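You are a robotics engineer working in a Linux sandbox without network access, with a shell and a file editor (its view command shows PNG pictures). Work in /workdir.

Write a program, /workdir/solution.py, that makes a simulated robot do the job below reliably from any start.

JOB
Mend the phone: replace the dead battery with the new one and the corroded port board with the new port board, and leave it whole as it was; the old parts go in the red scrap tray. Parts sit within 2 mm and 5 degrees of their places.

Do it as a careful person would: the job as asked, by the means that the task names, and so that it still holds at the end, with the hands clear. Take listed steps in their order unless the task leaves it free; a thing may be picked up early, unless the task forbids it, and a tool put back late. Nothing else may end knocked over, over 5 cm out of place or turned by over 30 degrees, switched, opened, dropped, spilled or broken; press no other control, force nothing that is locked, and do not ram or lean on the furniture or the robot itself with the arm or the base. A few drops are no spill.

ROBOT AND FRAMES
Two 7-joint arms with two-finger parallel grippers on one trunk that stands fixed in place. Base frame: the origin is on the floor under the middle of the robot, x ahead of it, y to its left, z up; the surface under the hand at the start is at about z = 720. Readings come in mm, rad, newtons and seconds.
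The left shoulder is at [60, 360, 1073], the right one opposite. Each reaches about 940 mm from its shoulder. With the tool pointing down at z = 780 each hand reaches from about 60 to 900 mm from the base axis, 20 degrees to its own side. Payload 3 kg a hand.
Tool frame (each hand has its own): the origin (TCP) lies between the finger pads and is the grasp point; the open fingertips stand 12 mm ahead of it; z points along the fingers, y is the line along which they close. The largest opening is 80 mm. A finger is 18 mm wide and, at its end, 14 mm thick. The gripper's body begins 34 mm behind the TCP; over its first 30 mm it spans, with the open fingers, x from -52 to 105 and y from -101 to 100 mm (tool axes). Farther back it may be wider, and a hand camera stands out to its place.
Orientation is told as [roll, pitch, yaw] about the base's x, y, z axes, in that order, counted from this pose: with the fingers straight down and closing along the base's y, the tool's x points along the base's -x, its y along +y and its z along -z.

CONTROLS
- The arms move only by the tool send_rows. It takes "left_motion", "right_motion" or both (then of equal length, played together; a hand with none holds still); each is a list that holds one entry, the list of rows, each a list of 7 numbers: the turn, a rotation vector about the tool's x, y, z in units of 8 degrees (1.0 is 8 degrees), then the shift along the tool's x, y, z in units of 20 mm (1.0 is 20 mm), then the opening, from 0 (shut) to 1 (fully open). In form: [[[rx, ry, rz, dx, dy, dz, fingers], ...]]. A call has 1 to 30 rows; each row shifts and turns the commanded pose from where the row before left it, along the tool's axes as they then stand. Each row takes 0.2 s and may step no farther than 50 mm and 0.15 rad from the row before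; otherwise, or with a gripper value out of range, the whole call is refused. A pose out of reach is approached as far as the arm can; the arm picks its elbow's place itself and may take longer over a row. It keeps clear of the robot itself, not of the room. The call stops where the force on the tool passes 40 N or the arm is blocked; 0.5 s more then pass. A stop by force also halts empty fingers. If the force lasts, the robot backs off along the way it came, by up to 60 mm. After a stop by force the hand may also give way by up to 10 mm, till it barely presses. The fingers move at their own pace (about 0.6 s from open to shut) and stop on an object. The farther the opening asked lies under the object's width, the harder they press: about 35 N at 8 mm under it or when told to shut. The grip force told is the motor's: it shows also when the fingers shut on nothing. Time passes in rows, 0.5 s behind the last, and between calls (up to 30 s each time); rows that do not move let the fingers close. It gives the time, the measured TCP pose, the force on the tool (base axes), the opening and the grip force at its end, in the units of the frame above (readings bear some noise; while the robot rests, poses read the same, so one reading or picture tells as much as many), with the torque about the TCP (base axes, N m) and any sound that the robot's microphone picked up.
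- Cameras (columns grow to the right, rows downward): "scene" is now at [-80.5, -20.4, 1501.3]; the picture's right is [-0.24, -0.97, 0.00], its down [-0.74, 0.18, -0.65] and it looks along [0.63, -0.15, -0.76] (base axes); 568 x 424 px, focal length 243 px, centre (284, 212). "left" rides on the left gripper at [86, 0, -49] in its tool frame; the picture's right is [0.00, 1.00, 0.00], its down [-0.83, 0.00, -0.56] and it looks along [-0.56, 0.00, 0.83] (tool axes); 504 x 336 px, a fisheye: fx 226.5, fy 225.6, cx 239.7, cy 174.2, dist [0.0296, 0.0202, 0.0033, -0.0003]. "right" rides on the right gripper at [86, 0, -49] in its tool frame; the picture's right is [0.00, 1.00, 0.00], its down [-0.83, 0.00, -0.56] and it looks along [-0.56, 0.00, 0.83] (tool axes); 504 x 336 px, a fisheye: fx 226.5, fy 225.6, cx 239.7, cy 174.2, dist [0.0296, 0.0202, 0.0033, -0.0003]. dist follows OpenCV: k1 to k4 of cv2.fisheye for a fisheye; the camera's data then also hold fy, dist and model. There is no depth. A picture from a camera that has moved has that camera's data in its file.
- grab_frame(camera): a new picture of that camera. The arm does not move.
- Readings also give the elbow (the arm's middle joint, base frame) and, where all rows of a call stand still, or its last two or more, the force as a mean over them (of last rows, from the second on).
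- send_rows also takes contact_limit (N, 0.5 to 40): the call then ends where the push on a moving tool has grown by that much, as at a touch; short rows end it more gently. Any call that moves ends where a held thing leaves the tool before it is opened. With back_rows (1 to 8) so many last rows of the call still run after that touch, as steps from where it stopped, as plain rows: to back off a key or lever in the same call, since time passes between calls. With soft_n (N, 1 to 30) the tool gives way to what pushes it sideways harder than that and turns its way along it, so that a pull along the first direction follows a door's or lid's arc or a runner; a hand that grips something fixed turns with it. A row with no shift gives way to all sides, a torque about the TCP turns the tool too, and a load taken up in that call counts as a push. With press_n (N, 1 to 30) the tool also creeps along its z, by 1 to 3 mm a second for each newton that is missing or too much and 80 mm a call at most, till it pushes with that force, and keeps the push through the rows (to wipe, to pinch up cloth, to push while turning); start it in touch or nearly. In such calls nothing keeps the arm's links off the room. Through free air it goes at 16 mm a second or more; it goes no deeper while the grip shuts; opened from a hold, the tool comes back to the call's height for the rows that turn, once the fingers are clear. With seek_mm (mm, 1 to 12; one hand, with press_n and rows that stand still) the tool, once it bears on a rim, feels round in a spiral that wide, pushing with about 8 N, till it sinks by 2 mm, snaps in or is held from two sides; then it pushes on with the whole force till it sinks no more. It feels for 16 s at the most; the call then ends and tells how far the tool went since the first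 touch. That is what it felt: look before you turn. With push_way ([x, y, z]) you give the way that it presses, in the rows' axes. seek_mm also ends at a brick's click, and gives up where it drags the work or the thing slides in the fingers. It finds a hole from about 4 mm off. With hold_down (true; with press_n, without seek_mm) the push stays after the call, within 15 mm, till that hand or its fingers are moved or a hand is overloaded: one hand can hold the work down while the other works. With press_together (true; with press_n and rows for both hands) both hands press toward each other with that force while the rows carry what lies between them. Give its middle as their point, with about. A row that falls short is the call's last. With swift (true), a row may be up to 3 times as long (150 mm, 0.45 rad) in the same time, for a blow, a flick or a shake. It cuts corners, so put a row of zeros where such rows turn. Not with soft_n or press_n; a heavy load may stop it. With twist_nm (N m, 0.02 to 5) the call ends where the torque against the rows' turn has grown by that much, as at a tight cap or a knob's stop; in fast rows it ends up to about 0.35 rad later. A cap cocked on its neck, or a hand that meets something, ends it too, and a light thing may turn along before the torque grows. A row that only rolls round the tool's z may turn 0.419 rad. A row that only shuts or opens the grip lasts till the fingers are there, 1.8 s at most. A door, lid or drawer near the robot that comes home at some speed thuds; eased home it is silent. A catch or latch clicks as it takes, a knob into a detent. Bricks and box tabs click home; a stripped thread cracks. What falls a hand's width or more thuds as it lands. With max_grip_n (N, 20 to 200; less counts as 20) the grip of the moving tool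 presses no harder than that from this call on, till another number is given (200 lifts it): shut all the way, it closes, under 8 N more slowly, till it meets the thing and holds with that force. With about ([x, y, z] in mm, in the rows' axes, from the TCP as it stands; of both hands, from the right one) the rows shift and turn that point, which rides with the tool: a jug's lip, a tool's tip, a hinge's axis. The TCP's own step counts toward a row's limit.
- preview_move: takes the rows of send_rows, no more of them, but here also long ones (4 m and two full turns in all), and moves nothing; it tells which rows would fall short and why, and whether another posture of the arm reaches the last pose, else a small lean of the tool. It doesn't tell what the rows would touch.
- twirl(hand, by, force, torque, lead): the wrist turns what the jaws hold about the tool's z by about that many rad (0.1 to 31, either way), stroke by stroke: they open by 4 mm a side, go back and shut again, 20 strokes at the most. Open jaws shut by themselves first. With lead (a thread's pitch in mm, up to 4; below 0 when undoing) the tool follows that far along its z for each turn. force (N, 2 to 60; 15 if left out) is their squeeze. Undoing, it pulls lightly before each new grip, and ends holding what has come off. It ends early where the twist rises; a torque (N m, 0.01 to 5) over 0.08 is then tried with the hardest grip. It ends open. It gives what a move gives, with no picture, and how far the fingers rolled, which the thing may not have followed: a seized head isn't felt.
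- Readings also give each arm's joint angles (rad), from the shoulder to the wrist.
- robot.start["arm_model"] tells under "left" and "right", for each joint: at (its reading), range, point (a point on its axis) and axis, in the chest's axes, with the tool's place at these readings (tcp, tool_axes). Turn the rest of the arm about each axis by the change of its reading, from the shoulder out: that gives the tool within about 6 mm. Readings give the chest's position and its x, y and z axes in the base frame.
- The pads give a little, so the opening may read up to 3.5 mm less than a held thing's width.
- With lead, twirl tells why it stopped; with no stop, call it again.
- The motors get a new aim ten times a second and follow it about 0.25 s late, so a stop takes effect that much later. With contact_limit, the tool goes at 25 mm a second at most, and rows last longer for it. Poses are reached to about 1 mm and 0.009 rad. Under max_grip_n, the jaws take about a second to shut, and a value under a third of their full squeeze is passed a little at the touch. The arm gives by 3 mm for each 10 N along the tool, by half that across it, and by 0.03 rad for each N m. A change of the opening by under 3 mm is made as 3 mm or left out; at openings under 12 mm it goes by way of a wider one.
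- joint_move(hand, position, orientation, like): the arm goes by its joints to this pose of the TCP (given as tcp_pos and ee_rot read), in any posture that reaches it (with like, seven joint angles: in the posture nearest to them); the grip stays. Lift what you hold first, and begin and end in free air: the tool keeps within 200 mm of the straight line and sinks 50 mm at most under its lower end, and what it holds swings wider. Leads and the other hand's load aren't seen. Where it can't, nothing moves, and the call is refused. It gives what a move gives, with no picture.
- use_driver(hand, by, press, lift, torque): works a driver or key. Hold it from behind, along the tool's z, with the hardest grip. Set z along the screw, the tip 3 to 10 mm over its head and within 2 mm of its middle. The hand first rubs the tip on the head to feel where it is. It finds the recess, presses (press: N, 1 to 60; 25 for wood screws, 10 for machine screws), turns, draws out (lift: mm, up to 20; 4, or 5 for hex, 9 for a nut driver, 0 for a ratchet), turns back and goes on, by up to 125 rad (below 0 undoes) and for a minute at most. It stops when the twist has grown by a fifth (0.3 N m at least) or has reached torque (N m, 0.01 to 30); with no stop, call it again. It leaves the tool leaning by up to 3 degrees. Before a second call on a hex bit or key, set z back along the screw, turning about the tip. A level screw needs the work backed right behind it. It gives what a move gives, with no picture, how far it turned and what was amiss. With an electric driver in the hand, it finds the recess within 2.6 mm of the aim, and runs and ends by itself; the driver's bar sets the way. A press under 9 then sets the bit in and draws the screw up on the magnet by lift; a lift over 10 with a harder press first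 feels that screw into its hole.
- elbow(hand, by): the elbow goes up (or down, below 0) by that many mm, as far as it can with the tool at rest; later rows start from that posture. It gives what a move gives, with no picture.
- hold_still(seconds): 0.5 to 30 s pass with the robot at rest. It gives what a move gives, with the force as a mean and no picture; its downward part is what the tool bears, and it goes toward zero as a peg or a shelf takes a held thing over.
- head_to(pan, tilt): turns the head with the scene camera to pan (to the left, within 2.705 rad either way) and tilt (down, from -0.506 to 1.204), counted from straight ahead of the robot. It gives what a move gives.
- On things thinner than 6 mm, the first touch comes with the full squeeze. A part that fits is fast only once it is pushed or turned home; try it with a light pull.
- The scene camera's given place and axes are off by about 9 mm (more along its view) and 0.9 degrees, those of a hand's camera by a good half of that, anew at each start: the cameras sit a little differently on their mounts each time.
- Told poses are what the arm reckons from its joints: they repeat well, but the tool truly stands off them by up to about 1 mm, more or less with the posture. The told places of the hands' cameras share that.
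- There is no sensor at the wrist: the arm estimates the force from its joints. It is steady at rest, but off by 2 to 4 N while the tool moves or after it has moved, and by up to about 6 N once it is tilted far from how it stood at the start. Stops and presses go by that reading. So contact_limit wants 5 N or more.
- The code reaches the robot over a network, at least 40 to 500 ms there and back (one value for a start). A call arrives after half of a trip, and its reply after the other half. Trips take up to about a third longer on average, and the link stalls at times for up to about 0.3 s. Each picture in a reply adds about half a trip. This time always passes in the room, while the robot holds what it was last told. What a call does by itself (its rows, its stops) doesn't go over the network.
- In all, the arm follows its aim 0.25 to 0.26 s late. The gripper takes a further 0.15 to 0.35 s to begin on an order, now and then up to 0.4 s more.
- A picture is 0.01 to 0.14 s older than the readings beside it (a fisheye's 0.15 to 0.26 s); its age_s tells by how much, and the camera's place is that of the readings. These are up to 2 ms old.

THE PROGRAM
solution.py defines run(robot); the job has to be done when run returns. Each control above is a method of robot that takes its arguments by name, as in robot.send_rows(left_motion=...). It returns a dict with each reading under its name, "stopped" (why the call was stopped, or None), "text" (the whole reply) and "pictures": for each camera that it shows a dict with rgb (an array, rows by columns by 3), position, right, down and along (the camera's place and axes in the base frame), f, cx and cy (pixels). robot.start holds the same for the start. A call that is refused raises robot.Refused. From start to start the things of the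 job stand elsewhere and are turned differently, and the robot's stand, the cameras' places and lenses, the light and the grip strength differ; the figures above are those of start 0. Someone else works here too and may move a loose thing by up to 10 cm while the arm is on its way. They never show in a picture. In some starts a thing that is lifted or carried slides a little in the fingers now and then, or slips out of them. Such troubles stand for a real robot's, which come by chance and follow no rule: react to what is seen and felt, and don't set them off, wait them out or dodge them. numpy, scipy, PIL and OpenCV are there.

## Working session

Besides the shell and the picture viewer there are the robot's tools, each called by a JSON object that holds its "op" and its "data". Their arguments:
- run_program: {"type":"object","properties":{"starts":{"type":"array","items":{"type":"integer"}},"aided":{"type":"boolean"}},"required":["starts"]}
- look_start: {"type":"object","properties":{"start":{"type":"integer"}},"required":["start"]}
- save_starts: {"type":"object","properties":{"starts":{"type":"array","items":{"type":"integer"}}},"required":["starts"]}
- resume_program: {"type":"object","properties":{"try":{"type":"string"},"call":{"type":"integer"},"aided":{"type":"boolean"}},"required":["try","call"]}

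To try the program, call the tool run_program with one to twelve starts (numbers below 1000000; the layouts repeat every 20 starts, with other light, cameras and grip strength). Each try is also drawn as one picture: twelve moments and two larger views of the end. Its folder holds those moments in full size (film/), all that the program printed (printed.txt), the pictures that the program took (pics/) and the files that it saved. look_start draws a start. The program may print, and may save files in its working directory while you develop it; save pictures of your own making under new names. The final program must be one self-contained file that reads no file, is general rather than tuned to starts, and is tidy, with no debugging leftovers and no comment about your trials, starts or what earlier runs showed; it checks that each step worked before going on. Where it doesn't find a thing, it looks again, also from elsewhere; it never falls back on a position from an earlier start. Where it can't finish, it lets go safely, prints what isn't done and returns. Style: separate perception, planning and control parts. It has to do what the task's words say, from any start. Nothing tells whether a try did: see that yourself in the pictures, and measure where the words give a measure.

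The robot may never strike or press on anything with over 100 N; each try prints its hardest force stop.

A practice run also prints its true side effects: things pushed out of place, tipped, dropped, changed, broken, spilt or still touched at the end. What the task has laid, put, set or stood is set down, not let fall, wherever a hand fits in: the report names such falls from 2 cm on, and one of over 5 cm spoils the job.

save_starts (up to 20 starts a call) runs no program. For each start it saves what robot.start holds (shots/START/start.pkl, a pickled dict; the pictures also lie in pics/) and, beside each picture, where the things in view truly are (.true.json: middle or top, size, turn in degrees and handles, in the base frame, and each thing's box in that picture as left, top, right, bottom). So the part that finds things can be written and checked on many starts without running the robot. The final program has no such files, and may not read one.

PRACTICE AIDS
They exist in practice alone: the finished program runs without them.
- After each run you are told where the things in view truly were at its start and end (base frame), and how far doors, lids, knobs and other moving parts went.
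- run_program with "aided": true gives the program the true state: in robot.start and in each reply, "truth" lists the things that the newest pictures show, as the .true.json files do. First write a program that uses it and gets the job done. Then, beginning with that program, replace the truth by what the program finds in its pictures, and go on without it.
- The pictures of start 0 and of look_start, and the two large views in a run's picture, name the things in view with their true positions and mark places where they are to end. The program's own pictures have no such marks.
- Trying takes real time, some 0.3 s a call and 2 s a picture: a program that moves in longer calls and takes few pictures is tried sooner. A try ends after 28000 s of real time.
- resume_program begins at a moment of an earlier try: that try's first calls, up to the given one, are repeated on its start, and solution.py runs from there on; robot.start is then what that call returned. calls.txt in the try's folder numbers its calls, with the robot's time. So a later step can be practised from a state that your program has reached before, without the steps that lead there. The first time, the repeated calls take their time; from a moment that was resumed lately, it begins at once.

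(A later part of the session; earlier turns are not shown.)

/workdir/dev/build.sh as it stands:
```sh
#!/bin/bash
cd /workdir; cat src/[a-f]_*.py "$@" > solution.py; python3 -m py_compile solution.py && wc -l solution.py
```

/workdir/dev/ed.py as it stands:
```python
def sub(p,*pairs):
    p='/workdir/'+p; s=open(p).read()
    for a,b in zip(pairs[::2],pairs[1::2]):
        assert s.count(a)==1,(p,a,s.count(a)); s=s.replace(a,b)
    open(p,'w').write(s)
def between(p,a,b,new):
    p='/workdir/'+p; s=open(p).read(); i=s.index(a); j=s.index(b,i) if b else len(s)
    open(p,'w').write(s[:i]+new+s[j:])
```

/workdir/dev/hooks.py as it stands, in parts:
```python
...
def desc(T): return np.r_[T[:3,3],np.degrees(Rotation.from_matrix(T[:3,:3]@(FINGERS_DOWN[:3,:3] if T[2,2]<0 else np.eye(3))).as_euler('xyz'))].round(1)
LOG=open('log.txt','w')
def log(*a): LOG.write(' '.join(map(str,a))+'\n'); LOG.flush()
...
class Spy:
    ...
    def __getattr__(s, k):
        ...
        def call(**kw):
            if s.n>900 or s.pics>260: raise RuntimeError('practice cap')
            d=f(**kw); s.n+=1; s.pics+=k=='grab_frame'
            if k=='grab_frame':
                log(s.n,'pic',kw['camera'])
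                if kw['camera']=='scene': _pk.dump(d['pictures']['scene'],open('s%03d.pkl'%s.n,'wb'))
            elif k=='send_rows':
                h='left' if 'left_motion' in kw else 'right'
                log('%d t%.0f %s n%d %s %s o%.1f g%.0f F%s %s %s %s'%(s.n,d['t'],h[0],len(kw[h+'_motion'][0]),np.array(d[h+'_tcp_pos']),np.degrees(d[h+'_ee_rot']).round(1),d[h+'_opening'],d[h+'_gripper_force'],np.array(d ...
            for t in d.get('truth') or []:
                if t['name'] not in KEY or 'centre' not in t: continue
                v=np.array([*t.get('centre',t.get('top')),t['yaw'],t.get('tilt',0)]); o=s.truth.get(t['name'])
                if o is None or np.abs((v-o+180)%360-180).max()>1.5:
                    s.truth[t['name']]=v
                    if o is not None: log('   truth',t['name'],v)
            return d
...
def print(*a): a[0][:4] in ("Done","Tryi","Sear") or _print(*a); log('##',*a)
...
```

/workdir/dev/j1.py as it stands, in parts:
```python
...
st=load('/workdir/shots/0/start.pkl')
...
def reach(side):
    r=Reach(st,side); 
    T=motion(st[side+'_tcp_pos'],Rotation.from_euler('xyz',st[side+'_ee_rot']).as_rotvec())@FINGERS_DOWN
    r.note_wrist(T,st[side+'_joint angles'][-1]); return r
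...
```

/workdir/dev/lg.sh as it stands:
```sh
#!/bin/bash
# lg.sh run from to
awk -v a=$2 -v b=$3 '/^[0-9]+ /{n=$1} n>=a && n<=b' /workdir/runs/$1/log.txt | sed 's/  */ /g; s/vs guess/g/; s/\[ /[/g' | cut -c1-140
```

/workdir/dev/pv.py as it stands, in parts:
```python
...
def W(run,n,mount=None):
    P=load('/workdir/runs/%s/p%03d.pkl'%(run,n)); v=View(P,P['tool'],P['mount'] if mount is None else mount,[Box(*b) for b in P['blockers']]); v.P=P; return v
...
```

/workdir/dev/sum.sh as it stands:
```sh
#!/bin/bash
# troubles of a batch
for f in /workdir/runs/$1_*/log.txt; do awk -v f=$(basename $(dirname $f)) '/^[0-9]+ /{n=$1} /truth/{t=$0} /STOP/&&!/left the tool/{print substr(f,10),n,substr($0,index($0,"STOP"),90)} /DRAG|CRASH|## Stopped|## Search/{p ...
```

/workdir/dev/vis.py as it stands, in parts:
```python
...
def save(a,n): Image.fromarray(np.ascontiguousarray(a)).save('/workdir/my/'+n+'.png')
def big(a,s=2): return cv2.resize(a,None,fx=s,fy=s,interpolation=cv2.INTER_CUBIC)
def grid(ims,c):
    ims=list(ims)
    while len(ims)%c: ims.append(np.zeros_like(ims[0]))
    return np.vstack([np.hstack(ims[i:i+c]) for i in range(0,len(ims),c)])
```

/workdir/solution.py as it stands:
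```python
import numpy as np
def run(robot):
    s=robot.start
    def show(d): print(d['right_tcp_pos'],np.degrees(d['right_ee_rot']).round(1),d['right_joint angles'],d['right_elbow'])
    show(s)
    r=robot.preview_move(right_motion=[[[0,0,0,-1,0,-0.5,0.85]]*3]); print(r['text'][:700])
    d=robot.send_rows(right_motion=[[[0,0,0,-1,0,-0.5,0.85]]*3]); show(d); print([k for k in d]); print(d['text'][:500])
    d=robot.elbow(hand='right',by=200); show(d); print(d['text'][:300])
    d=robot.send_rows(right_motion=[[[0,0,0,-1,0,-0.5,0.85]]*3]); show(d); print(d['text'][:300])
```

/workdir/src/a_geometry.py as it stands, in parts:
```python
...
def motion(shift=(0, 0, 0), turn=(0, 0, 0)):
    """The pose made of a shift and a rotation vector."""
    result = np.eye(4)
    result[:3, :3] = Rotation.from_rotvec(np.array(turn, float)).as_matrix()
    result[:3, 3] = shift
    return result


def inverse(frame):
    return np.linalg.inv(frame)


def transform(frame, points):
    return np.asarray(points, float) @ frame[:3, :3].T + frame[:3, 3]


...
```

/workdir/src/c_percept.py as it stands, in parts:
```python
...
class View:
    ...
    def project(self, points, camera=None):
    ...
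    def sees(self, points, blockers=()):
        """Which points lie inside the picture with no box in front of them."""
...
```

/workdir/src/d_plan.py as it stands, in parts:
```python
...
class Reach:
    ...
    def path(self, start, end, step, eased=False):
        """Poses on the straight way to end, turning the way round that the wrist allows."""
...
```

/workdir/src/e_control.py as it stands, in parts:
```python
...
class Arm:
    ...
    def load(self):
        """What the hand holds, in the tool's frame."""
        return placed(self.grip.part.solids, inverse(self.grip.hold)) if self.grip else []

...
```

```bash
cd /workdir; python3 - <<'E'
import sys; sys.path.insert(0,'/workdir/dev')
from ed import *
sub('dev/hooks.py',"""                h='left' if 'left_motion' in kw else 'right'
""","""                h='left' if 'left_motion' in kw else 'right'
                JL.write(' '.join(map(str,[s.n,int(h=='left'),*d[h+'_tcp_pos'],*d[h+'_ee_rot'],*d[h+'_joint angles'],int('out of reach' in d['text'])]))+'\\n'); JL.flush()
""","LOG=open('log.txt','w')","LOG=open('log.txt','w'); JL=open('joints.txt','w')")
E
dev/build.sh dev/hooks.py
```

```text
1483 solution.py
```

{"op": "run_program", "data": {"starts": [301,316,304,317,306,313,307,310,305,308,318,309]}}

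```text
start 301: the program ran to its end; ended at 539 s after 276 calls; force stops 0; side effects: none; picture: runs/021_start301/film.png
truly, at the start (base frame, mm): new port board middle [382.0, -177.0, 732.0], turned 153.0 degrees; new battery middle [355.0, -257.0, 732.0], turned 168.0 degrees; back cover middle [560.0, -118.0, 759.0], turned -180.0 degrees; red scrap tray top [755.0, -243.0, 724.0], turned -180.0 degrees; leaflet middle [489.0, -457.0, 853.0], turned -180.0 degrees; clamped phone middle [560.0, -127.0, 740.0], turned -180.0 degrees; new parts mat middle [366.0, -224.0, 725.0], turned 162.0 degrees
truly, at the end (base frame, mm): new port board middle [560.0, -68.0, 757.0], turned -180.0 degrees; new battery middle [560.0, -112.0, 758.0], turned -180.0 degrees; back cover middle [560.0, -118.0, 759.0], turned -180.0 degrees; dead battery middle [754.0, -274.0, 726.0], turned 180.0 degrees; corroded port board middle [755.0, -212.0, 726.0], turned 180.0 degrees; red scrap tray top [755.0, -243.0, 724.0], turned -180.0 degrees; leaflet middle [489.0, -457.0, 853.0], turned -180.0 degrees; new parts mat middle [366.0, -224.0, 725.0], turned 162.0 degrees

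start 316: the program ran to its end; ended at 588 s after 276 calls; force stops 0; side effects: none; picture: runs/021_start316/film.png
truly, at the start (base frame, mm): new port board middle [403.0, -205.0, 732.0], turned 161.0 degrees; new battery middle [388.0, -289.0, 732.0], turned 176.0 degrees; back cover middle [560.0, -118.0, 759.0], turned -180.0 degrees; red scrap tray top [755.0, -243.0, 724.0], turned -180.0 degrees; new parts mat middle [394.0, -254.0, 725.0], turned 170.0 degrees; leaflet middle [658.0, -503.0, 853.0], turned 177.0 degrees; clamped phone middle [560.0, -127.0, 740.0], turned -180.0 degrees; red scrap tray middle [755.0, -243.0, 734.0], turned -180.0 degrees
truly, at the end (base frame, mm): new port board middle [560.0, -69.0, 757.0], turned 180.0 degrees; new battery middle [560.0, -112.0, 758.0], turned -180.0 degrees; back cover middle [560.0, -118.0, 759.0], turned -180.0 degrees; dead battery middle [754.0, -275.0, 726.0], turned -180.0 degrees; corroded port board middle [754.0, -211.0, 726.0], turned -180.0 degrees; red scrap tray top [755.0, -243.0, 724.0], turned -180.0 degrees; new parts mat middle [394.0, -254.0, 725.0], turned 170.0 degrees; leaflet middle [658.0, -503.0, 853.0], turned 177.0 degrees

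start 304: the program ran to its end; ended at 495 s after 272 calls; force stops 0; side effects: none; picture: runs/021_start304/film.png
truly, at the start (base frame, mm): new port board middle [408.0, -184.0, 732.0], turned 171.0 degrees; new battery middle [409.0, -269.0, 732.0], turned -174.0 degrees; back cover middle [560.0, -68.0, 759.0], turned -180.0 degrees; red scrap tray top [755.0, -193.0, 724.0], turned -180.0 degrees; leaflet middle [663.0, -445.0, 853.0], turned -179.0 degrees; new parts mat middle [408.0, -234.0, 725.0], turned -180.0 degrees; clamped phone middle [560.0, -77.0, 740.0], turned -180.0 degrees; red scrap tray middle [755.0, -193.0, 734.0], turned -180.0 degrees
truly, at the end (base frame, mm): new port board middle [560.0, -19.0, 757.0], turned 180.0 degrees; new battery middle [560.0, -62.0, 758.0], turned 180.0 degrees; back cover middle [560.0, -68.0, 759.0], turned -180.0 degrees; dead battery middle [754.0, -224.0, 726.0], turned -180.0 degrees; corroded port board middle [754.0, -161.0, 726.0], turned -180.0 degrees; red scrap tray top [755.0, -193.0, 724.0], turned -180.0 degrees; new parts mat middle [408.0, -234.0, 725.0], turned -180.0 degrees; leaflet middle [663.0, -445.0, 853.0], turned -179.0 degrees

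start 317: the program ran to its end; ended at 566 s after 284 calls; force stops 0; side effects: none; picture: runs/021_start317/film.png
truly, at the start (base frame, mm): new port board middle [355.0, -55.0, 732.0], turned -175.0 degrees; new battery middle [377.0, -138.0, 732.0], turned -160.0 degrees; back cover middle [560.0, -68.0, 759.0], turned -180.0 degrees; red scrap tray top [755.0, -193.0, 724.0], turned -180.0 degrees; leaflet middle [508.0, -437.0, 853.0], turned 176.0 degrees; clamped phone middle [560.0, -77.0, 740.0], turned -180.0 degrees; red scrap tray middle [755.0, -193.0, 734.0], turned -180.0 degrees; new parts mat middle [368.0, -104.0, 725.0], turned -166.0 degrees; camera bezel middle [960.0, 18.0, 731.0], turned -168.0 degrees
truly, at the end (base frame, mm): new port board middle [560.0, -19.0, 757.0], turned 180.0 degrees; new battery middle [559.0, -62.0, 758.0], turned -180.0 degrees; back cover middle [559.0, -68.0, 759.0], turned -180.0 degrees; dead battery middle [754.0, -224.0, 726.0], turned -180.0 degrees; corroded port board middle [754.0, -161.0, 726.0], turned 180.0 degrees; red scrap tray top [755.0, -193.0, 724.0], turned -180.0 degrees; leaflet middle [508.0, -437.0, 853.0], turned 176.0 degrees

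start 306: the program ran to its end; ended at 543 s after 279 calls; force stops 0; side effects: none; picture: runs/021_start306/film.png
truly, at the start (base frame, mm): new port board middle [368.0, 31.0, 732.0], turned 164.0 degrees; new battery middle [358.0, -54.0, 732.0], turned 179.0 degrees; back cover middle [560.0, -18.0, 759.0], turned -180.0 degrees; red scrap tray top [755.0, -143.0, 724.0], turned -180.0 degrees; leaflet middle [635.0, -395.0, 853.0], turned -171.0 degrees; clamped phone middle [560.0, -27.0, 740.0], turned -180.0 degrees; red scrap tray middle [755.0, -143.0, 734.0], turned -180.0 degrees; new parts mat middle [362.0, -19.0, 725.0], turned 173.0 degrees
truly, at the end (base frame, mm): new port board middle [560.0, 31.0, 757.0], turned 180.0 degrees; new battery middle [560.0, -12.0, 758.0], turned -180.0 degrees; back cover middle [560.0, -18.0, 759.0], turned -180.0 degrees; dead battery middle [755.0, -111.0, 726.0], turned 180.0 degrees; corroded port board middle [755.0, -168.0, 726.0], turned -180.0 degrees; red scrap tray top [755.0, -143.0, 724.0], turned -180.0 degrees; leaflet middle [635.0, -395.0, 853.0], turned -171.0 degrees

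start 313: the program ran to its end; ended at 505 s after 279 calls; force stops 0; side effects: none; picture: runs/021_start313/film.png
truly, at the start (base frame, mm): new port board middle [362.0, -43.0, 732.0], turned 170.0 degrees; new battery middle [361.0, -128.0, 732.0], turned -175.0 degrees; back cover middle [560.0, -18.0, 759.0], turned -180.0 degrees; red scrap tray top [755.0, -143.0, 724.0], turned -180.0 degrees; leaflet middle [578.0, -410.0, 853.0], turned 176.0 degrees; clamped phone middle [560.0, -27.0, 740.0], turned -180.0 degrees; red scrap tray middle [755.0, -143.0, 734.0], turned -180.0 degrees
truly, at the end (base frame, mm): new port board middle [559.0, 31.0, 757.0], turned 180.0 degrees; new battery middle [560.0, -12.0, 758.0], turned -180.0 degrees; back cover middle [560.0, -18.0, 759.0], turned -179.0 degrees; dead battery middle [755.0, -174.0, 726.0], turned -180.0 degrees; corroded port board middle [754.0, -111.0, 726.0], turned -180.0 degrees; red scrap tray top [755.0, -143.0, 724.0], turned 180.0 degrees; leaflet middle [578.0, -410.0, 853.0], turned 176.0 degrees

start 307: the program ran to its end; ended at 611 s after 306 calls; force stops 0; side effects: none; picture: runs/021_start307/film.png
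truly, at the start (base frame, mm): new port board middle [698.0, -151.0, 732.0], turned -85.0 degrees; new battery middle [780.0, -130.0, 732.0], turned -70.0 degrees; back cover middle [718.0, 60.0, 759.0], turned -90.0 degrees; red scrap tray top [843.0, 255.0, 724.0], turned -90.0 degrees; new parts mat middle [746.0, -138.0, 725.0], turned -76.0 degrees; camera bezel middle [633.0, 460.0, 731.0], turned -78.0 degrees; camera module middle [698.0, 459.0, 734.0], turned 105.0 degrees; clamped phone middle [727.0, 60.0, 740.0], turned -90.0 degrees; camera bezel middle [638.0, 552.0, 731.0], turned -108.0 degrees; dual sim holder middle [757.0, 458.0, 731.0], turned 87.0 degrees; camera bezel middle [695.0, 551.0, 731.0], turned 77.0 degrees; red scrap tray middle [843.0, 255.0, 734.0], turned -90.0 degrees; ribbed drying mat middle [758.0, 505.0, 725.0], turned -90.0 degrees
truly, at the end (base frame, mm): back cover middle [718.0, 60.0, 759.0], turned -90.0 degrees; dead battery middle [811.0, 255.0, 726.0], turned -90.0 degrees; corroded port board middle [828.0, 296.0, 726.0], turned 0.0 degrees; red scrap tray top [843.0, 255.0, 724.0], turned -90.0 degrees

start 310: the program ran to its end; ended at 519 s after 278 calls; force stops 0; side effects: none; picture: runs/021_start310/film.png
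truly, at the start (base frame, mm): new port board middle [459.0, -149.0, 732.0], turned -175.0 degrees; new battery middle [479.0, -232.0, 732.0], turned -160.0 degrees; back cover middle [660.0, -118.0, 759.0], turned -180.0 degrees; red scrap tray top [855.0, -243.0, 724.0], turned -180.0 degrees; leaflet middle [723.0, -439.0, 853.0], turned 180.0 degrees; new parts mat middle [471.0, -198.0, 725.0], turned -166.0 degrees; clamped phone middle [660.0, -127.0, 740.0], turned -180.0 degrees
truly, at the end (base frame, mm): new port board middle [660.0, -69.0, 757.0], turned -180.0 degrees; new battery middle [660.0, -112.0, 758.0], turned -180.0 degrees; back cover middle [660.0, -118.0, 759.0], turned -180.0 degrees; dead battery middle [829.0, -242.0, 726.0], turned 90.0 degrees; corroded port board middle [854.0, -204.0, 726.0], turned 179.0 degrees; red scrap tray top [853.0, -243.0, 724.0], turned -180.0 degrees; new parts mat middle [471.0, -198.0, 725.0], turned -166.0 degrees

start 305: the program ran to its end; ended at 559 s after 305 calls; force stops 0; side effects: none; picture: runs/021_start305/film.png
truly, at the start (base frame, mm): new port board middle [507.0, -133.0, 732.0], turned 142.0 degrees; new battery middle [465.0, -207.0, 732.0], turned 157.0 degrees; back cover middle [660.0, -18.0, 759.0], turned -180.0 degrees; red scrap tray top [855.0, -143.0, 724.0], turned -180.0 degrees; leaflet middle [764.0, -398.0, 853.0], turned 180.0 degrees; new parts mat middle [482.0, -177.0, 725.0], turned 151.0 degrees; clamped phone middle [660.0, -27.0, 740.0], turned -180.0 degrees; red scrap tray middle [855.0, -143.0, 734.0], turned -180.0 degrees
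truly, at the end (base frame, mm): new port board middle [660.0, 31.0, 757.0], turned 180.0 degrees; new battery middle [660.0, -12.0, 758.0], turned -180.0 degrees; back cover middle [660.0, -18.0, 759.0], turned -180.0 degrees; dead battery middle [862.0, -174.0, 726.0], turned 0.0 degrees; corroded port board middle [824.0, -128.0, 726.0], turned 91.0 degrees; red scrap tray top [852.0, -142.0, 724.0], turned -180.0 degrees; new parts mat middle [482.0, -177.0, 725.0], turned 151.0 degrees

start 308: the program ran to its end; ended at 511 s after 281 calls; force stops 0; side effects: none; picture: runs/021_start308/film.png
truly, at the start (base frame, mm): new port board middle [428.0, -85.0, 732.0], turned 180.0 degrees; new battery middle [442.0, -169.0, 732.0], turned -165.0 degrees; back cover middle [610.0, -18.0, 759.0], turned -180.0 degrees; red scrap tray top [805.0, -143.0, 724.0], turned -180.0 degrees; leaflet middle [542.0, -364.0, 853.0], turned -173.0 degrees; new parts mat middle [436.0, -134.0, 725.0], turned -171.0 degrees; clamped phone middle [610.0, -27.0, 740.0], turned -180.0 degrees; red scrap tray middle [805.0, -143.0, 734.0], turned -180.0 degrees
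truly, at the end (base frame, mm): new port board middle [610.0, 31.0, 757.0], turned 180.0 degrees; new battery middle [610.0, -12.0, 758.0], turned -180.0 degrees; back cover middle [610.0, -18.0, 759.0], turned -180.0 degrees; dead battery middle [805.0, -174.0, 726.0], turned -180.0 degrees; corroded port board middle [804.0, -128.0, 726.0], turned -180.0 degrees; red scrap tray top [805.0, -143.0, 724.0], turned -180.0 degrees; leaflet middle [542.0, -364.0, 853.0], turned -173.0 degrees

start 318: the program ran to its end; ended at 515 s after 287 calls; force stops 0; side effects: none; picture: runs/021_start318/film.png
truly, at the start (base frame, mm): new port board middle [351.0, -89.0, 732.0], turned 165.0 degrees; new battery middle [342.0, -174.0, 732.0], turned 180.0 degrees; back cover middle [560.0, -18.0, 759.0], turned -180.0 degrees; red scrap tray top [755.0, -143.0, 724.0], turned -180.0 degrees; leaflet middle [637.0, -393.0, 853.0], turned -172.0 degrees; new parts mat middle [346.0, -139.0, 725.0], turned 174.0 degrees; clamped phone middle [560.0, -27.0, 740.0], turned -180.0 degrees; red scrap tray middle [755.0, -143.0, 734.0], turned -180.0 degrees; camera bezel middle [960.0, 67.0, 731.0], turned -168.0 degrees; camera module middle [959.0, 2.0, 734.0], turned 15.0 degrees
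truly, at the end (base frame, mm): back cover middle [560.0, -18.0, 759.0], turned -180.0 degrees; dead battery middle [755.0, -174.0, 726.0], turned 180.0 degrees; corroded port board middle [755.0, -111.0, 726.0], turned 180.0 degrees; red scrap tray top [755.0, -143.0, 724.0], turned 180.0 degrees; leaflet middle [637.0, -393.0, 853.0], turned -172.0 degrees

start 309: the program ran to its end; ended at 568 s after 281 calls; force stops 0; side effects: none; picture: runs/021_start309/film.png
truly, at the start (base frame, mm): new port board middle [347.0, -51.0, 732.0], turned 168.0 degrees; new battery middle [342.0, -136.0, 732.0], turned -177.0 degrees; back cover middle [560.0, -18.0, 759.0], turned -180.0 degrees; red scrap tray top [755.0, -143.0, 724.0], turned -180.0 degrees; leaflet middle [531.0, -390.0, 853.0], turned -170.0 degrees; new parts mat middle [344.0, -101.0, 725.0], turned 177.0 degrees; clamped phone middle [560.0, -27.0, 740.0], turned -180.0 degrees; red scrap tray middle [755.0, -143.0, 734.0], turned -180.0 degrees; camera bezel middle [960.0, 67.0, 731.0], turned -168.0 degrees
truly, at the end (base frame, mm): back cover middle [560.0, -19.0, 759.0], turned 180.0 degrees; dead battery middle [756.0, -111.0, 726.0], turned 180.0 degrees; corroded port board middle [715.0, -127.0, 726.0], turned 90.0 degrees; red scrap tray top [755.0, -143.0, 724.0], turned 180.0 degrees; leaflet middle [531.0, -390.0, 853.0], turned -170.0 degrees
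```

```bash
cd /workdir; cp -r src old/src_021; dev/sum.sh 021 | grep -v END; python3 - <<'E'
import numpy as np,glob
np.set_printoptions(suppress=True,precision=2,linewidth=200)
for f in sorted(glob.glob('runs/021_*/joints.txt')):
    A=np.loadtxt(f); J=A[:,8:15]
    print(f[14:17],J.min(0)[2:],J.max(0)[2:],int(A[:,15].sum()))
E
```

```text
306 221 coil plate:  1 (right hand): the held | 
318 165 new battery:  5 (right hand): the hel | 
301 [-0.18  1.21 -0.58 -0.1  -2.88] [0.63 2.94 0.23 1.28 0.94] 0
304 [-0.24  1.07 -0.53  0.01 -2.84] [0.58 2.86 0.22 1.26 0.98] 0
305 [-0.35  0.88 -0.55  0.14 -2.89] [0.56 2.62 0.42 1.25 1.62] 0
306 [-0.34  0.97 -0.48  0.03 -2.82] [0.5  2.81 0.3  1.26 0.99] 0
307 [-0.7   0.5  -0.8   0.44 -3.28] [0.76 2.62 0.72 1.69 1.65] 2
308 [-0.37  0.87 -0.43  0.13 -2.89] [0.45 2.66 0.33 1.25 0.96] 0
309 [-0.2   0.95 -0.71  0.   -2.73] [0.61 2.8  0.18 1.26 1.07] 0
310 [-0.22  0.87 -0.76  0.16 -2.99] [0.6  2.64 0.2  1.26 0.89] 0
313 [-0.2   1.16 -0.62  0.07 -2.75] [0.64 2.74 0.18 1.26 1.04] 0
316 [-0.17  1.2  -0.69 -0.07 -2.88] [0.66 2.91 0.23 1.28 0.95] 0
317 [-0.26  1.08 -0.61  0.08 -2.84] [0.56 2.76 0.23 1.26 0.98] 0
318 [-0.34  0.88 -0.47 -0.05 -2.81] [0.51 2.88 0.3  1.25 1.  ] 0
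```

```bash
cd /workdir/dev; cat > k1.py <<'E'
exec(open('pv.py').read())
import os
ims=[]
for run,name in [('019_start212','dead battery'),('019_start210','corroded port board'),('019_start215','coil plate'),('019_start201','loudspeaker')]:
    L=[]
    for f in sorted(glob.glob('/workdir/runs/%s/p*.pkl'%run)):
        n=int(f[-7:-4]); v=W(run,n); t=v.P['truth'].get(name)
        if t is not None and t[4]>100 and v.sees(t[None,:3])[0]:
            L.append((np.linalg.norm(v.camera[:3,3]-t[:3])+.1*np.linalg.norm(v.project(t[:3])-v.centre),n,v,t))
    L.sort(key=lambda x:x[0]); print(run,[(round(d),n) for d,n,_,_ in L[:4]],min(x[1] for x in L))
    for d,n,v,t in L[:3]:
        ims.append(big(cv2.getRectSubPix(np.clip(v.rgb,0,255).astype(np.uint8),(150,120),tuple(v.project(t[:3]))),2))
save(grid(ims,6),'a')
E
python3 k1.py; grep "SPOT.*louds" ../runs/019_start201/log.txt | sed 's/  */ /g' | cut -c1-80 | head -14
```

```text
019_start212 [(170, 137), (178, 135), (264, 190), (264, 157)] 135
019_start210 [(129, 299), (131, 293), (132, 185), (134, 224)] 174
019_start215 [(118, 65), (124, 63), (177, 121), (181, 94)] 63
019_start201 [(110, 99), (119, 101), (128, 104), (131, 106)] 99
 SPOT 88 loudspeaker 0.81 [ 560.5 -68.7 755.5 0. 0. -179.8] vs guess [0.4 0.3 0.
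 SPOT 101 loudspeaker 0.74 [ 556.6 -185.2 744.9 -4.2 -2.6 -1.7] vs guess [ 4. -5
 SPOT 106 loudspeaker 0.62 [ 549.4 -133.9 754.4 -0. -0.2 0. ] vs guess [-8.4 50.
 SPOT 110 loudspeaker 0.68 [ 562.6 -130.4 762.2 -12. -0.1 180. ] vs guess [ 13.3
 SPOT 121 loudspeaker 0.64 [ 555.9 -49.9 723.7 -14.2 1. -179.8] vs guess [ 8.1 -
 SPOT 125 loudspeaker 0.48 [557.2 -73.2 756.2 8.8 0.3 179.1] vs guess [-1.8 14.5
 SPOT 127 loudspeaker 0.88 [ 552.6 -169.1 784.1 -15. -20.9 -170.4] vs guess [10.
 SPOT 131 loudspeaker 0.72 [ 563.8 -189.1 747.4 17.2 -7.3 -179.5] vs guess [-20.
 SPOT 135 loudspeaker 0.70 [ 565. -64.5 749. -4.6 -6.3 -172.4] vs guess [ -2. -1
 SPOT 139 loudspeaker 0.70 [ 566. -64.5 752.5 -15.6 0.8 -178.3] vs guess [-0.6 -
 SPOT 149 loudspeaker 0.64 [ 558.3 -87. 753.5 -17.9 -3.1 -179.5] vs guess [ 9. 2
 SPOT 153 loudspeaker 0.66 [561. -90.6 755.5 -10.8 1.2 0.3] vs guess [ -2.6 2.8 
 SPOT 164 loudspeaker 0.66 [562.6 -88. 754.7 4.3 2.6 -1.3] vs guess [ 1.4 2.6 -2
 SPOT 175 loudspeaker 0.66 [ 562.4 -133.7 754.4 -0.9 4.3 -5.6] vs guess [ 0. -45
```

View /workdir/my/a.png

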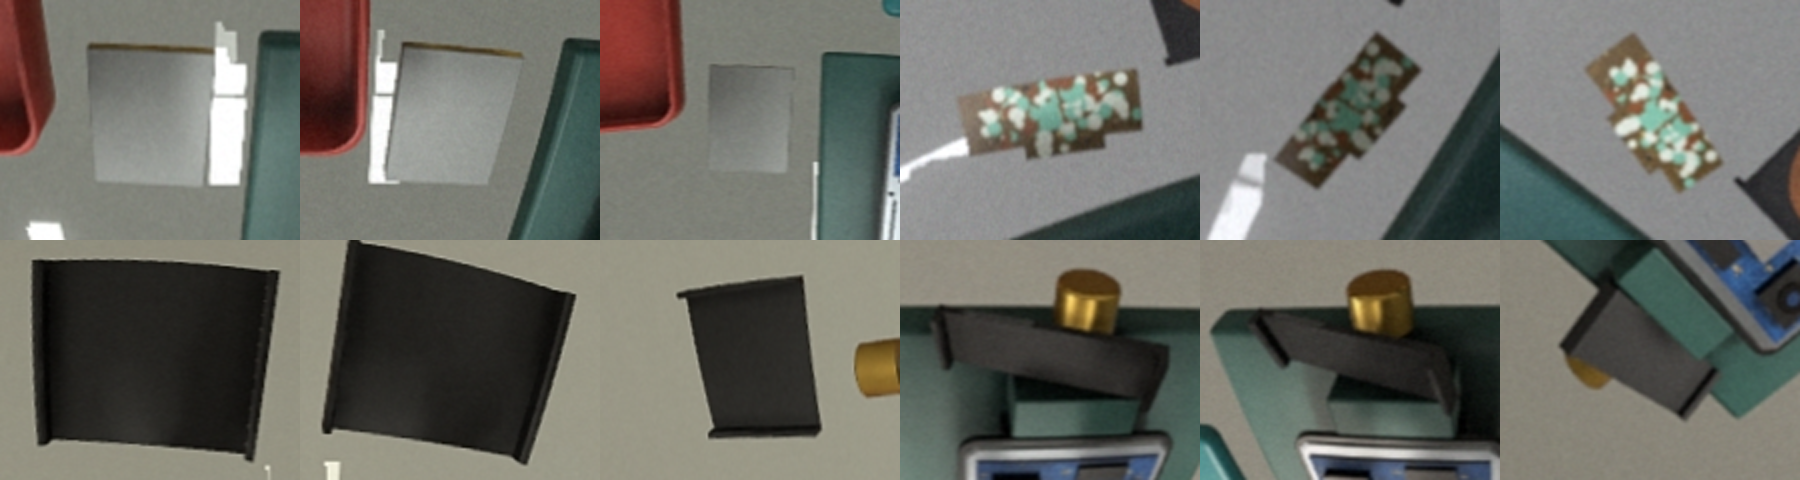

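```bash
cd /workdir/dev; cat > k2.py <<'E'
import re,glob,sys,pickle,numpy as np
from collections import defaultdict
T=defaultdict(list);F=defaultdict(list)
for f in sorted(sum([glob.glob('/workdir/runs/%s_start*/log.txt'%a) for a in sys.argv[1:]],[])):
    prev=''
    for l in open(f):
        m=re.match(r'\s+SPOT (\d+) (.*?) ([\d.]+) \[(.*?)\] vs guess \[(.*?)\]',l)
        if m and 'track' not in prev:
            n,name,s=int(m.group(1)),m.group(2),float(m.group(3)); p=np.array(m.group(4).split(),float); g=np.array(m.group(5).split(),float)
            t=pickle.load(open(f[:-7]+'p%03d.pkl'%n,'rb'))['truth'].get(name)
            if t is not None and np.hypot(*g[:2])<12:
                ok=np.hypot(*(p-np.r_[t[:2],0,0,0,0])[:2])<5 and abs((p[5]-t[3]+90)%180-90)<10
                seat='seat' in l and np.hypot(*np.array(l.split('seat [')[1].split()[:2],float))<2
                (T if ok else F)[name+(' seat' if seat else '')].append((s,f.split('/')[3][1:].replace('_start','.'),n))
        prev=l
for k in sorted(T): print(k,len(T[k]),'low',[(s,r+':%d'%n) for s,r,n in sorted(T[k])[:3]],'10%%: %.2f'%np.percentile([x[0] for x in T[k]],10),'| false',sorted([x[0] for x in F[k]])[-5:])
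E
python3 k2.py 015 016 017 019 | tr -d "'"
```

```text
back cover 100 low [(0.65, 19.216:46), (0.87, 16.114:243), (0.88, 16.114:48)] 10%: 0.95 | false []
back cover seat 125 low [(0.89, 19.204:352), (0.9, 19.213:388), (0.92, 17.211:368)] 10%: 0.94 | false []
coil plate 112 low [(0.4, 16.107:297), (0.41, 16.107:319), (0.41, 16.107:327)] 10%: 0.46 | false [0.33, 0.82]
coil plate seat 121 low [(0.81, 15.2:224), (0.83, 16.102:242), (0.85, 19.213:342)] 10%: 0.89 | false []
corroded port board 49 low [(0.6, 17.202:160), (0.73, 15.10:128), (0.75, 17.200:174)] 10%: 0.83 | false [0.44, 0.47, 0.48, 0.48, 0.5]
corroded port board seat 40 low [(0.81, 15.27:113), (0.83, 16.114:110), (0.84, 17.200:157)] 10%: 0.86 | false []
dead battery 44 low [(0.64, 15.10:106), (0.75, 19.210:159), (0.8, 17.205:124)] 10%: 0.82 | false [0.8]
dead battery seat 43 low [(0.9, 19.214:147), (0.91, 15.17:90), (0.91, 17.211:88)] 10%: 0.92 | false []
loudspeaker 96 low [(0.89, 19.208:88), (0.9, 17.200:118), (0.9, 17.219:259)] 10%: 0.97 | false [0.64, 0.66, 0.66, 0.7, 0.71]
loudspeaker seat 120 low [(0.74, 15.3:191), (0.76, 15.10:202), (0.77, 17.219:274)] 10%: 0.80 | false []
new battery 47 low [(0.86, 16.101:161), (0.88, 15.10:163), (0.88, 16.108:158)] 10%: 0.89 | false []
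new battery seat 38 low [(0.78, 16.104:195), (0.78, 17.219:232), (0.83, 19.203:214)] 10%: 0.87 | false []
new port board 54 low [(0.93, 15.27:139), (0.96, 17.200:260), (0.96, 17.205:156)] 10%: 0.97 | false []
new port board seat 38 low [(0.92, 19.206:173), (0.93, 15.17:153), (0.95, 16.101:153)] 10%: 0.96 | false []
```

```bash
cd /workdir/dev; cat > k3.py <<'E'
import re,glob,sys,pickle,numpy as np
num=lambda s:np.array(s.split(),float)
for f in sorted(sum([glob.glob('/workdir/runs/%s_start*/log.txt'%a) for a in sys.argv[1:]],[])):
    ps=sorted(glob.glob(f[:-7]+'p*.pkl'))
    if not ps: continue
    last=pickle.load(open(ps[0],'rb'))['truth']; done=''; p=None
    for l in open(f):
        m=re.match(r'(\d+) t\d+ \w n\d+ \[(.*?)\] \[(.*?)\] o([\d.]+) g(-?\d+)',l)
        if m: n=int(m.group(1)); p=num(m.group(2)); g=int(m.group(5)); stop='STOP' in l
        if 'DROP' in l: drop=n
        if '## Done' in l: done=l[9:30].strip()
        m=re.match(r'\s+truth (.*) \[(.*)\]',l)
        if m:
            v=num(m.group(2)); o=last.get(m.group(1)); last[m.group(1)]=v
            if o is not None and np.hypot(*(v-o)[:2])>15 and not stop and (g<5 or np.hypot(*(v-np.r_[p,0,0])[:2])>65) and abs(n-globals().get('drop',-9))>2:
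                print(f.split('/')[3],n,m.group(1),o[:3],(v-o)[:3],'hand',(p-o[:3]).round(),'after',done)
E
python3 k3.py 012 013 014 015 016 017 019 | sed 's/  */ /g'
```

```text
015_start12 225 coil plate [ 560. -150. 723.] [ 47. -73. 0.] hand [27. 52. 60.] after refit the loudspeaker
015_start14 214 coil plate [490. 103. 723.] [51. 8. 0.] hand [28. 52. 60.] after refit the loudspeaker
015_start27 205 loudspeaker [598. 59. 723.] [-21. 78. 0.] hand [ 0. -1. 18.] after fit the new battery.
016_start102 219 coil plate [ 486. -162. 723.] [-67. -37. 0.] hand [28. 51. 60.] after refit the loudspeaker
019_start213 166 corroded port board [603. 8. 749.] [ 17. 2. -10.] hand [ 6. -1. 12.] after put the dead battery
019_start213 167 corroded port board [620. 10. 739.] [18. 0. -9.] hand [ 6. 64. 55.] after put the dead battery
019_start213 188 dead battery [ 748. -170. 726.] [31. 0. 0.] hand [ 23. -15. 74.] after put the dead battery
```

```bash
cd /workdir/dev; cat > k4.py <<'E'
from j1 import *
r=reach('right'); P=np.array(st['arm_model']['right']['point']); up,fo=np.linalg.norm(P[[3,4]]-P[[0,3]],axis=1)
def bend(T):
    s=transform(inverse(T),r.shoulder); a,b=np.hypot(*s[:2])-r.beside,-s[2]-r.behind; d=np.hypot(a,b)
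    return np.arctan2(a,b)-np.arccos(np.clip((fo**2+d*d-up*up)/(2*fo*d),-1,1)),d
A=np.concatenate([np.loadtxt(f) for f in glob.glob('/workdir/runs/021_*/joints.txt')]); A=A[A[:,1]==0]
M=np.array([bend(motion(a[2:5],Rotation.from_euler('xyz',a[5:8]).as_rotvec())@FINGERS_DOWN) for a in A])
e=M[:,0]-A[:,13]; print(up,fo,np.percentile(e,[0,5,50,95,100]))
for i in np.argsort(A[:,13])[:5]: print(A[i,2:8],A[i,8:15],M[i])
for i in np.argsort(-A[:,11])[:3]: print(A[i,2:8],A[i,8:15],M[i])
for p,l in [((486,-165,752),26.4),((486,-68,752),25.6),((486,3,752),24),((250,-280,733),0),((250,-280,782),0),((200,-300,782),0),((200,-300,850),0)]:
    print(p,bend(motion(p,Rotation.from_euler('xyz',[-l,0,90],degrees=True).as_rotvec())@FINGERS_DOWN))
E
python3 k4.py
```

```text
326.5992957738887 392.7499713558233 [0.03 0.17 0.19 0.21 0.23]
[ 355.5  -257.3   743.9     0.      0.      1.35] [ 0.34  0.36 -0.15  2.87 -0.58 -0.1  -0.57] [  0.11 256.37]
[ 355.5  -257.3   744.      0.     -0.      1.35] [ 0.34  0.36 -0.15  2.87 -0.58 -0.1  -0.57] [  0.11 256.17]
[ 355.2  -257.2   751.3     0.      0.      1.35] [ 0.3   0.32 -0.12  2.88 -0.58 -0.07 -0.58] [  0.13 252.72]
[ 355.2  -257.3   751.2     0.     -0.      1.35] [ 0.3   0.33 -0.12  2.88 -0.58 -0.07 -0.58] [  0.13 252.58]
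[ 387.4  -288.4   744.     -0.02    0.01    1.49] [ 0.24  0.38 -0.17  2.81 -0.69 -0.07 -0.72] [  0.13 273.63]
[ 355.   -257.1   787.8     0.     -0.      1.35] [ 0.    0.15  0.2   2.94 -0.45  0.07 -0.7 ] [  0.26 238.15]
[ 337.7  -206.6   788.2     0.     -0.      1.35] [ 0.16  0.15  0.22  2.93 -0.45  0.07 -0.53] [  0.27 242.22]
[ 362.9 -240.9  788.6   -0.    -0.     1.5] [ 0.02  0.16  0.23  2.91 -0.47  0.08 -0.79] [  0.27 249.11]
(486, -165, 752) (np.float64(-0.21972756091934276), np.float64(348.44722904740735))
(486, -68, 752) (np.float64(-0.01893881261317154), np.float64(396.50273325743217))
(486, 3, 752) (np.float64(0.1481416143755101), np.float64(441.9932490307395))
(250, -280, 733) (np.float64(-0.23961770627673118), np.float64(177.82280315891254))
(250, -280, 782) (np.float64(0.030913872611502802), np.float64(144.96811333287522))
(200, -300, 782) (np.float64(-0.12794308625231998), np.float64(105.68991645803634))
(200, -300, 850) (np.float64(1.2528256845301844), np.float64(66.39988223563884))
```

```bash
cd /workdir; cat > solution.py <<'E'
import numpy as np
def run(robot):
    s=robot.start
    def show(d): print(d['t'],d['right_tcp_pos'],np.degrees(d['right_ee_rot']).round(1),d['right_joint angles'],d['stopped'])
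    show(s)
    try:
        d=robot.joint_move(hand='right',position=[390,-360,1113],orientation=[0,0,0],like=[0.196, -0.26616, 0.16127, 2.45062, 0.05027, 0.95574, 0.32079]); show(d)
    except robot.Refused as e: print(e)
E
```

```text
(no output)
```

{"op": "resume_program", "data": {"try": "019_start216", "call": 63}}

```text
start 216: the program ran to its end; ended at 151 s after 1 calls; force stops 0; side effects: none; picture: runs/022_start216/film.png
truly, at the start (base frame, mm): new port board middle [402.0, -205.0, 732.0], turned 161.0 degrees; new battery middle [388.0, -289.0, 732.0], turned 176.0 degrees; back cover middle [560.0, -118.0, 759.0], turned -180.0 degrees; red scrap tray top [755.0, -243.0, 724.0], turned -180.0 degrees; new parts mat middle [394.0, -254.0, 725.0], turned 170.0 degrees; leaflet middle [658.0, -503.0, 853.0], turned 177.0 degrees; clamped phone middle [560.0, -127.0, 740.0], turned -180.0 degrees; red scrap tray middle [755.0, -243.0, 734.0], turned -180.0 degrees
truly, at the end (base frame, mm): new port board middle [402.0, -205.0, 732.0], turned 161.0 degrees; new battery middle [388.0, -289.0, 732.0], turned 176.0 degrees; loudspeaker middle [560.0, -69.0, 759.0], turned 180.0 degrees; coil plate middle [560.0, -112.0, 759.0], turned 180.0 degrees; back cover middle [462.0, -99.0, 724.0], turned 176.0 degrees; dead battery middle [560.0, -112.0, 758.0], turned 180.0 degrees; red scrap tray top [755.0, -243.0, 724.0], turned -180.0 degrees; new parts mat middle [394.0, -254.0, 725.0], turned 170.0 degrees; leaflet middle [658.0, -503.0, 853.0], turned 177.0 degrees
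146.1 [454.3, -108.2, 790.1] [-2.6 -0.7 89.8] [0.773, 0.684, -0.278, 1.88, -2.843, -0.574, 1.883] None
150.9 [390.4, -360.1, 1112.8] [ 0.1 -0.3  0. ] [-0.061, -0.73, 0.051, 2.625, 0.038, 1.243, -0.035] None
```

```bash
cd /workdir; dev/lg.sh 019_start213 186 194 | cut -c1-120; grep -h -o "heard.*\|[a-z ]*snap[a-z ]*\|[a-z ]*click[a-z ]*\|[a-z ]*thud[a-z ]*" runs/021_*/log.txt runs/019_*/log.txt | sed 's/  */ /g' | sort | uniq -c
```

```text
186 t383 r n23 [788.1 -118. 737.2] [0.3 -0.3 0.2] o18.2 g17 F[-1.2 -1.2 2.7] CL touch
 truth corroded port board [787. -117. 726. 0. 0.]
187 t384 r n3 [787.4 -118.2 738.4] [0.3 -0.3 0.2] o26.9 g0 F[-0.8 -1.2 1.2] 
188 t388 r n15 [770.9 -185.1 800.4] [0.1 -0.2 -44.8] o26.9 g0 F[-1. -0.6 0.9] 
 truth dead battery [779. -170. 726. -180. 0.]
189 pic right
190 t390 r n7 [810.5 -145.1 800.5] [-0.1 -0.1 -44.8] o26.9 g0 F[-0.6 -0.6 0.3] 
191 pic right
 SPOT 191 corroded port board 0.84 [787.2 -118.4 724. 0. 0. 0.3] g [-1. -0.4 0. 0.1] 0.1s
## Done: put the corroded port board in the scrap tray.
192 t397 r n30 [388.9 -19.3 787.4] [-0.2 0.3 89.1] o26.9 g0 F[-0.3 -1.1 0. ] 
193 t398 r n1 [388.8 -19.2 787.5] [-0.2 0.2 89.1] o26.9 g0 F[0. -1.1 -0.1] 
194 pic right
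     59  snap 
```

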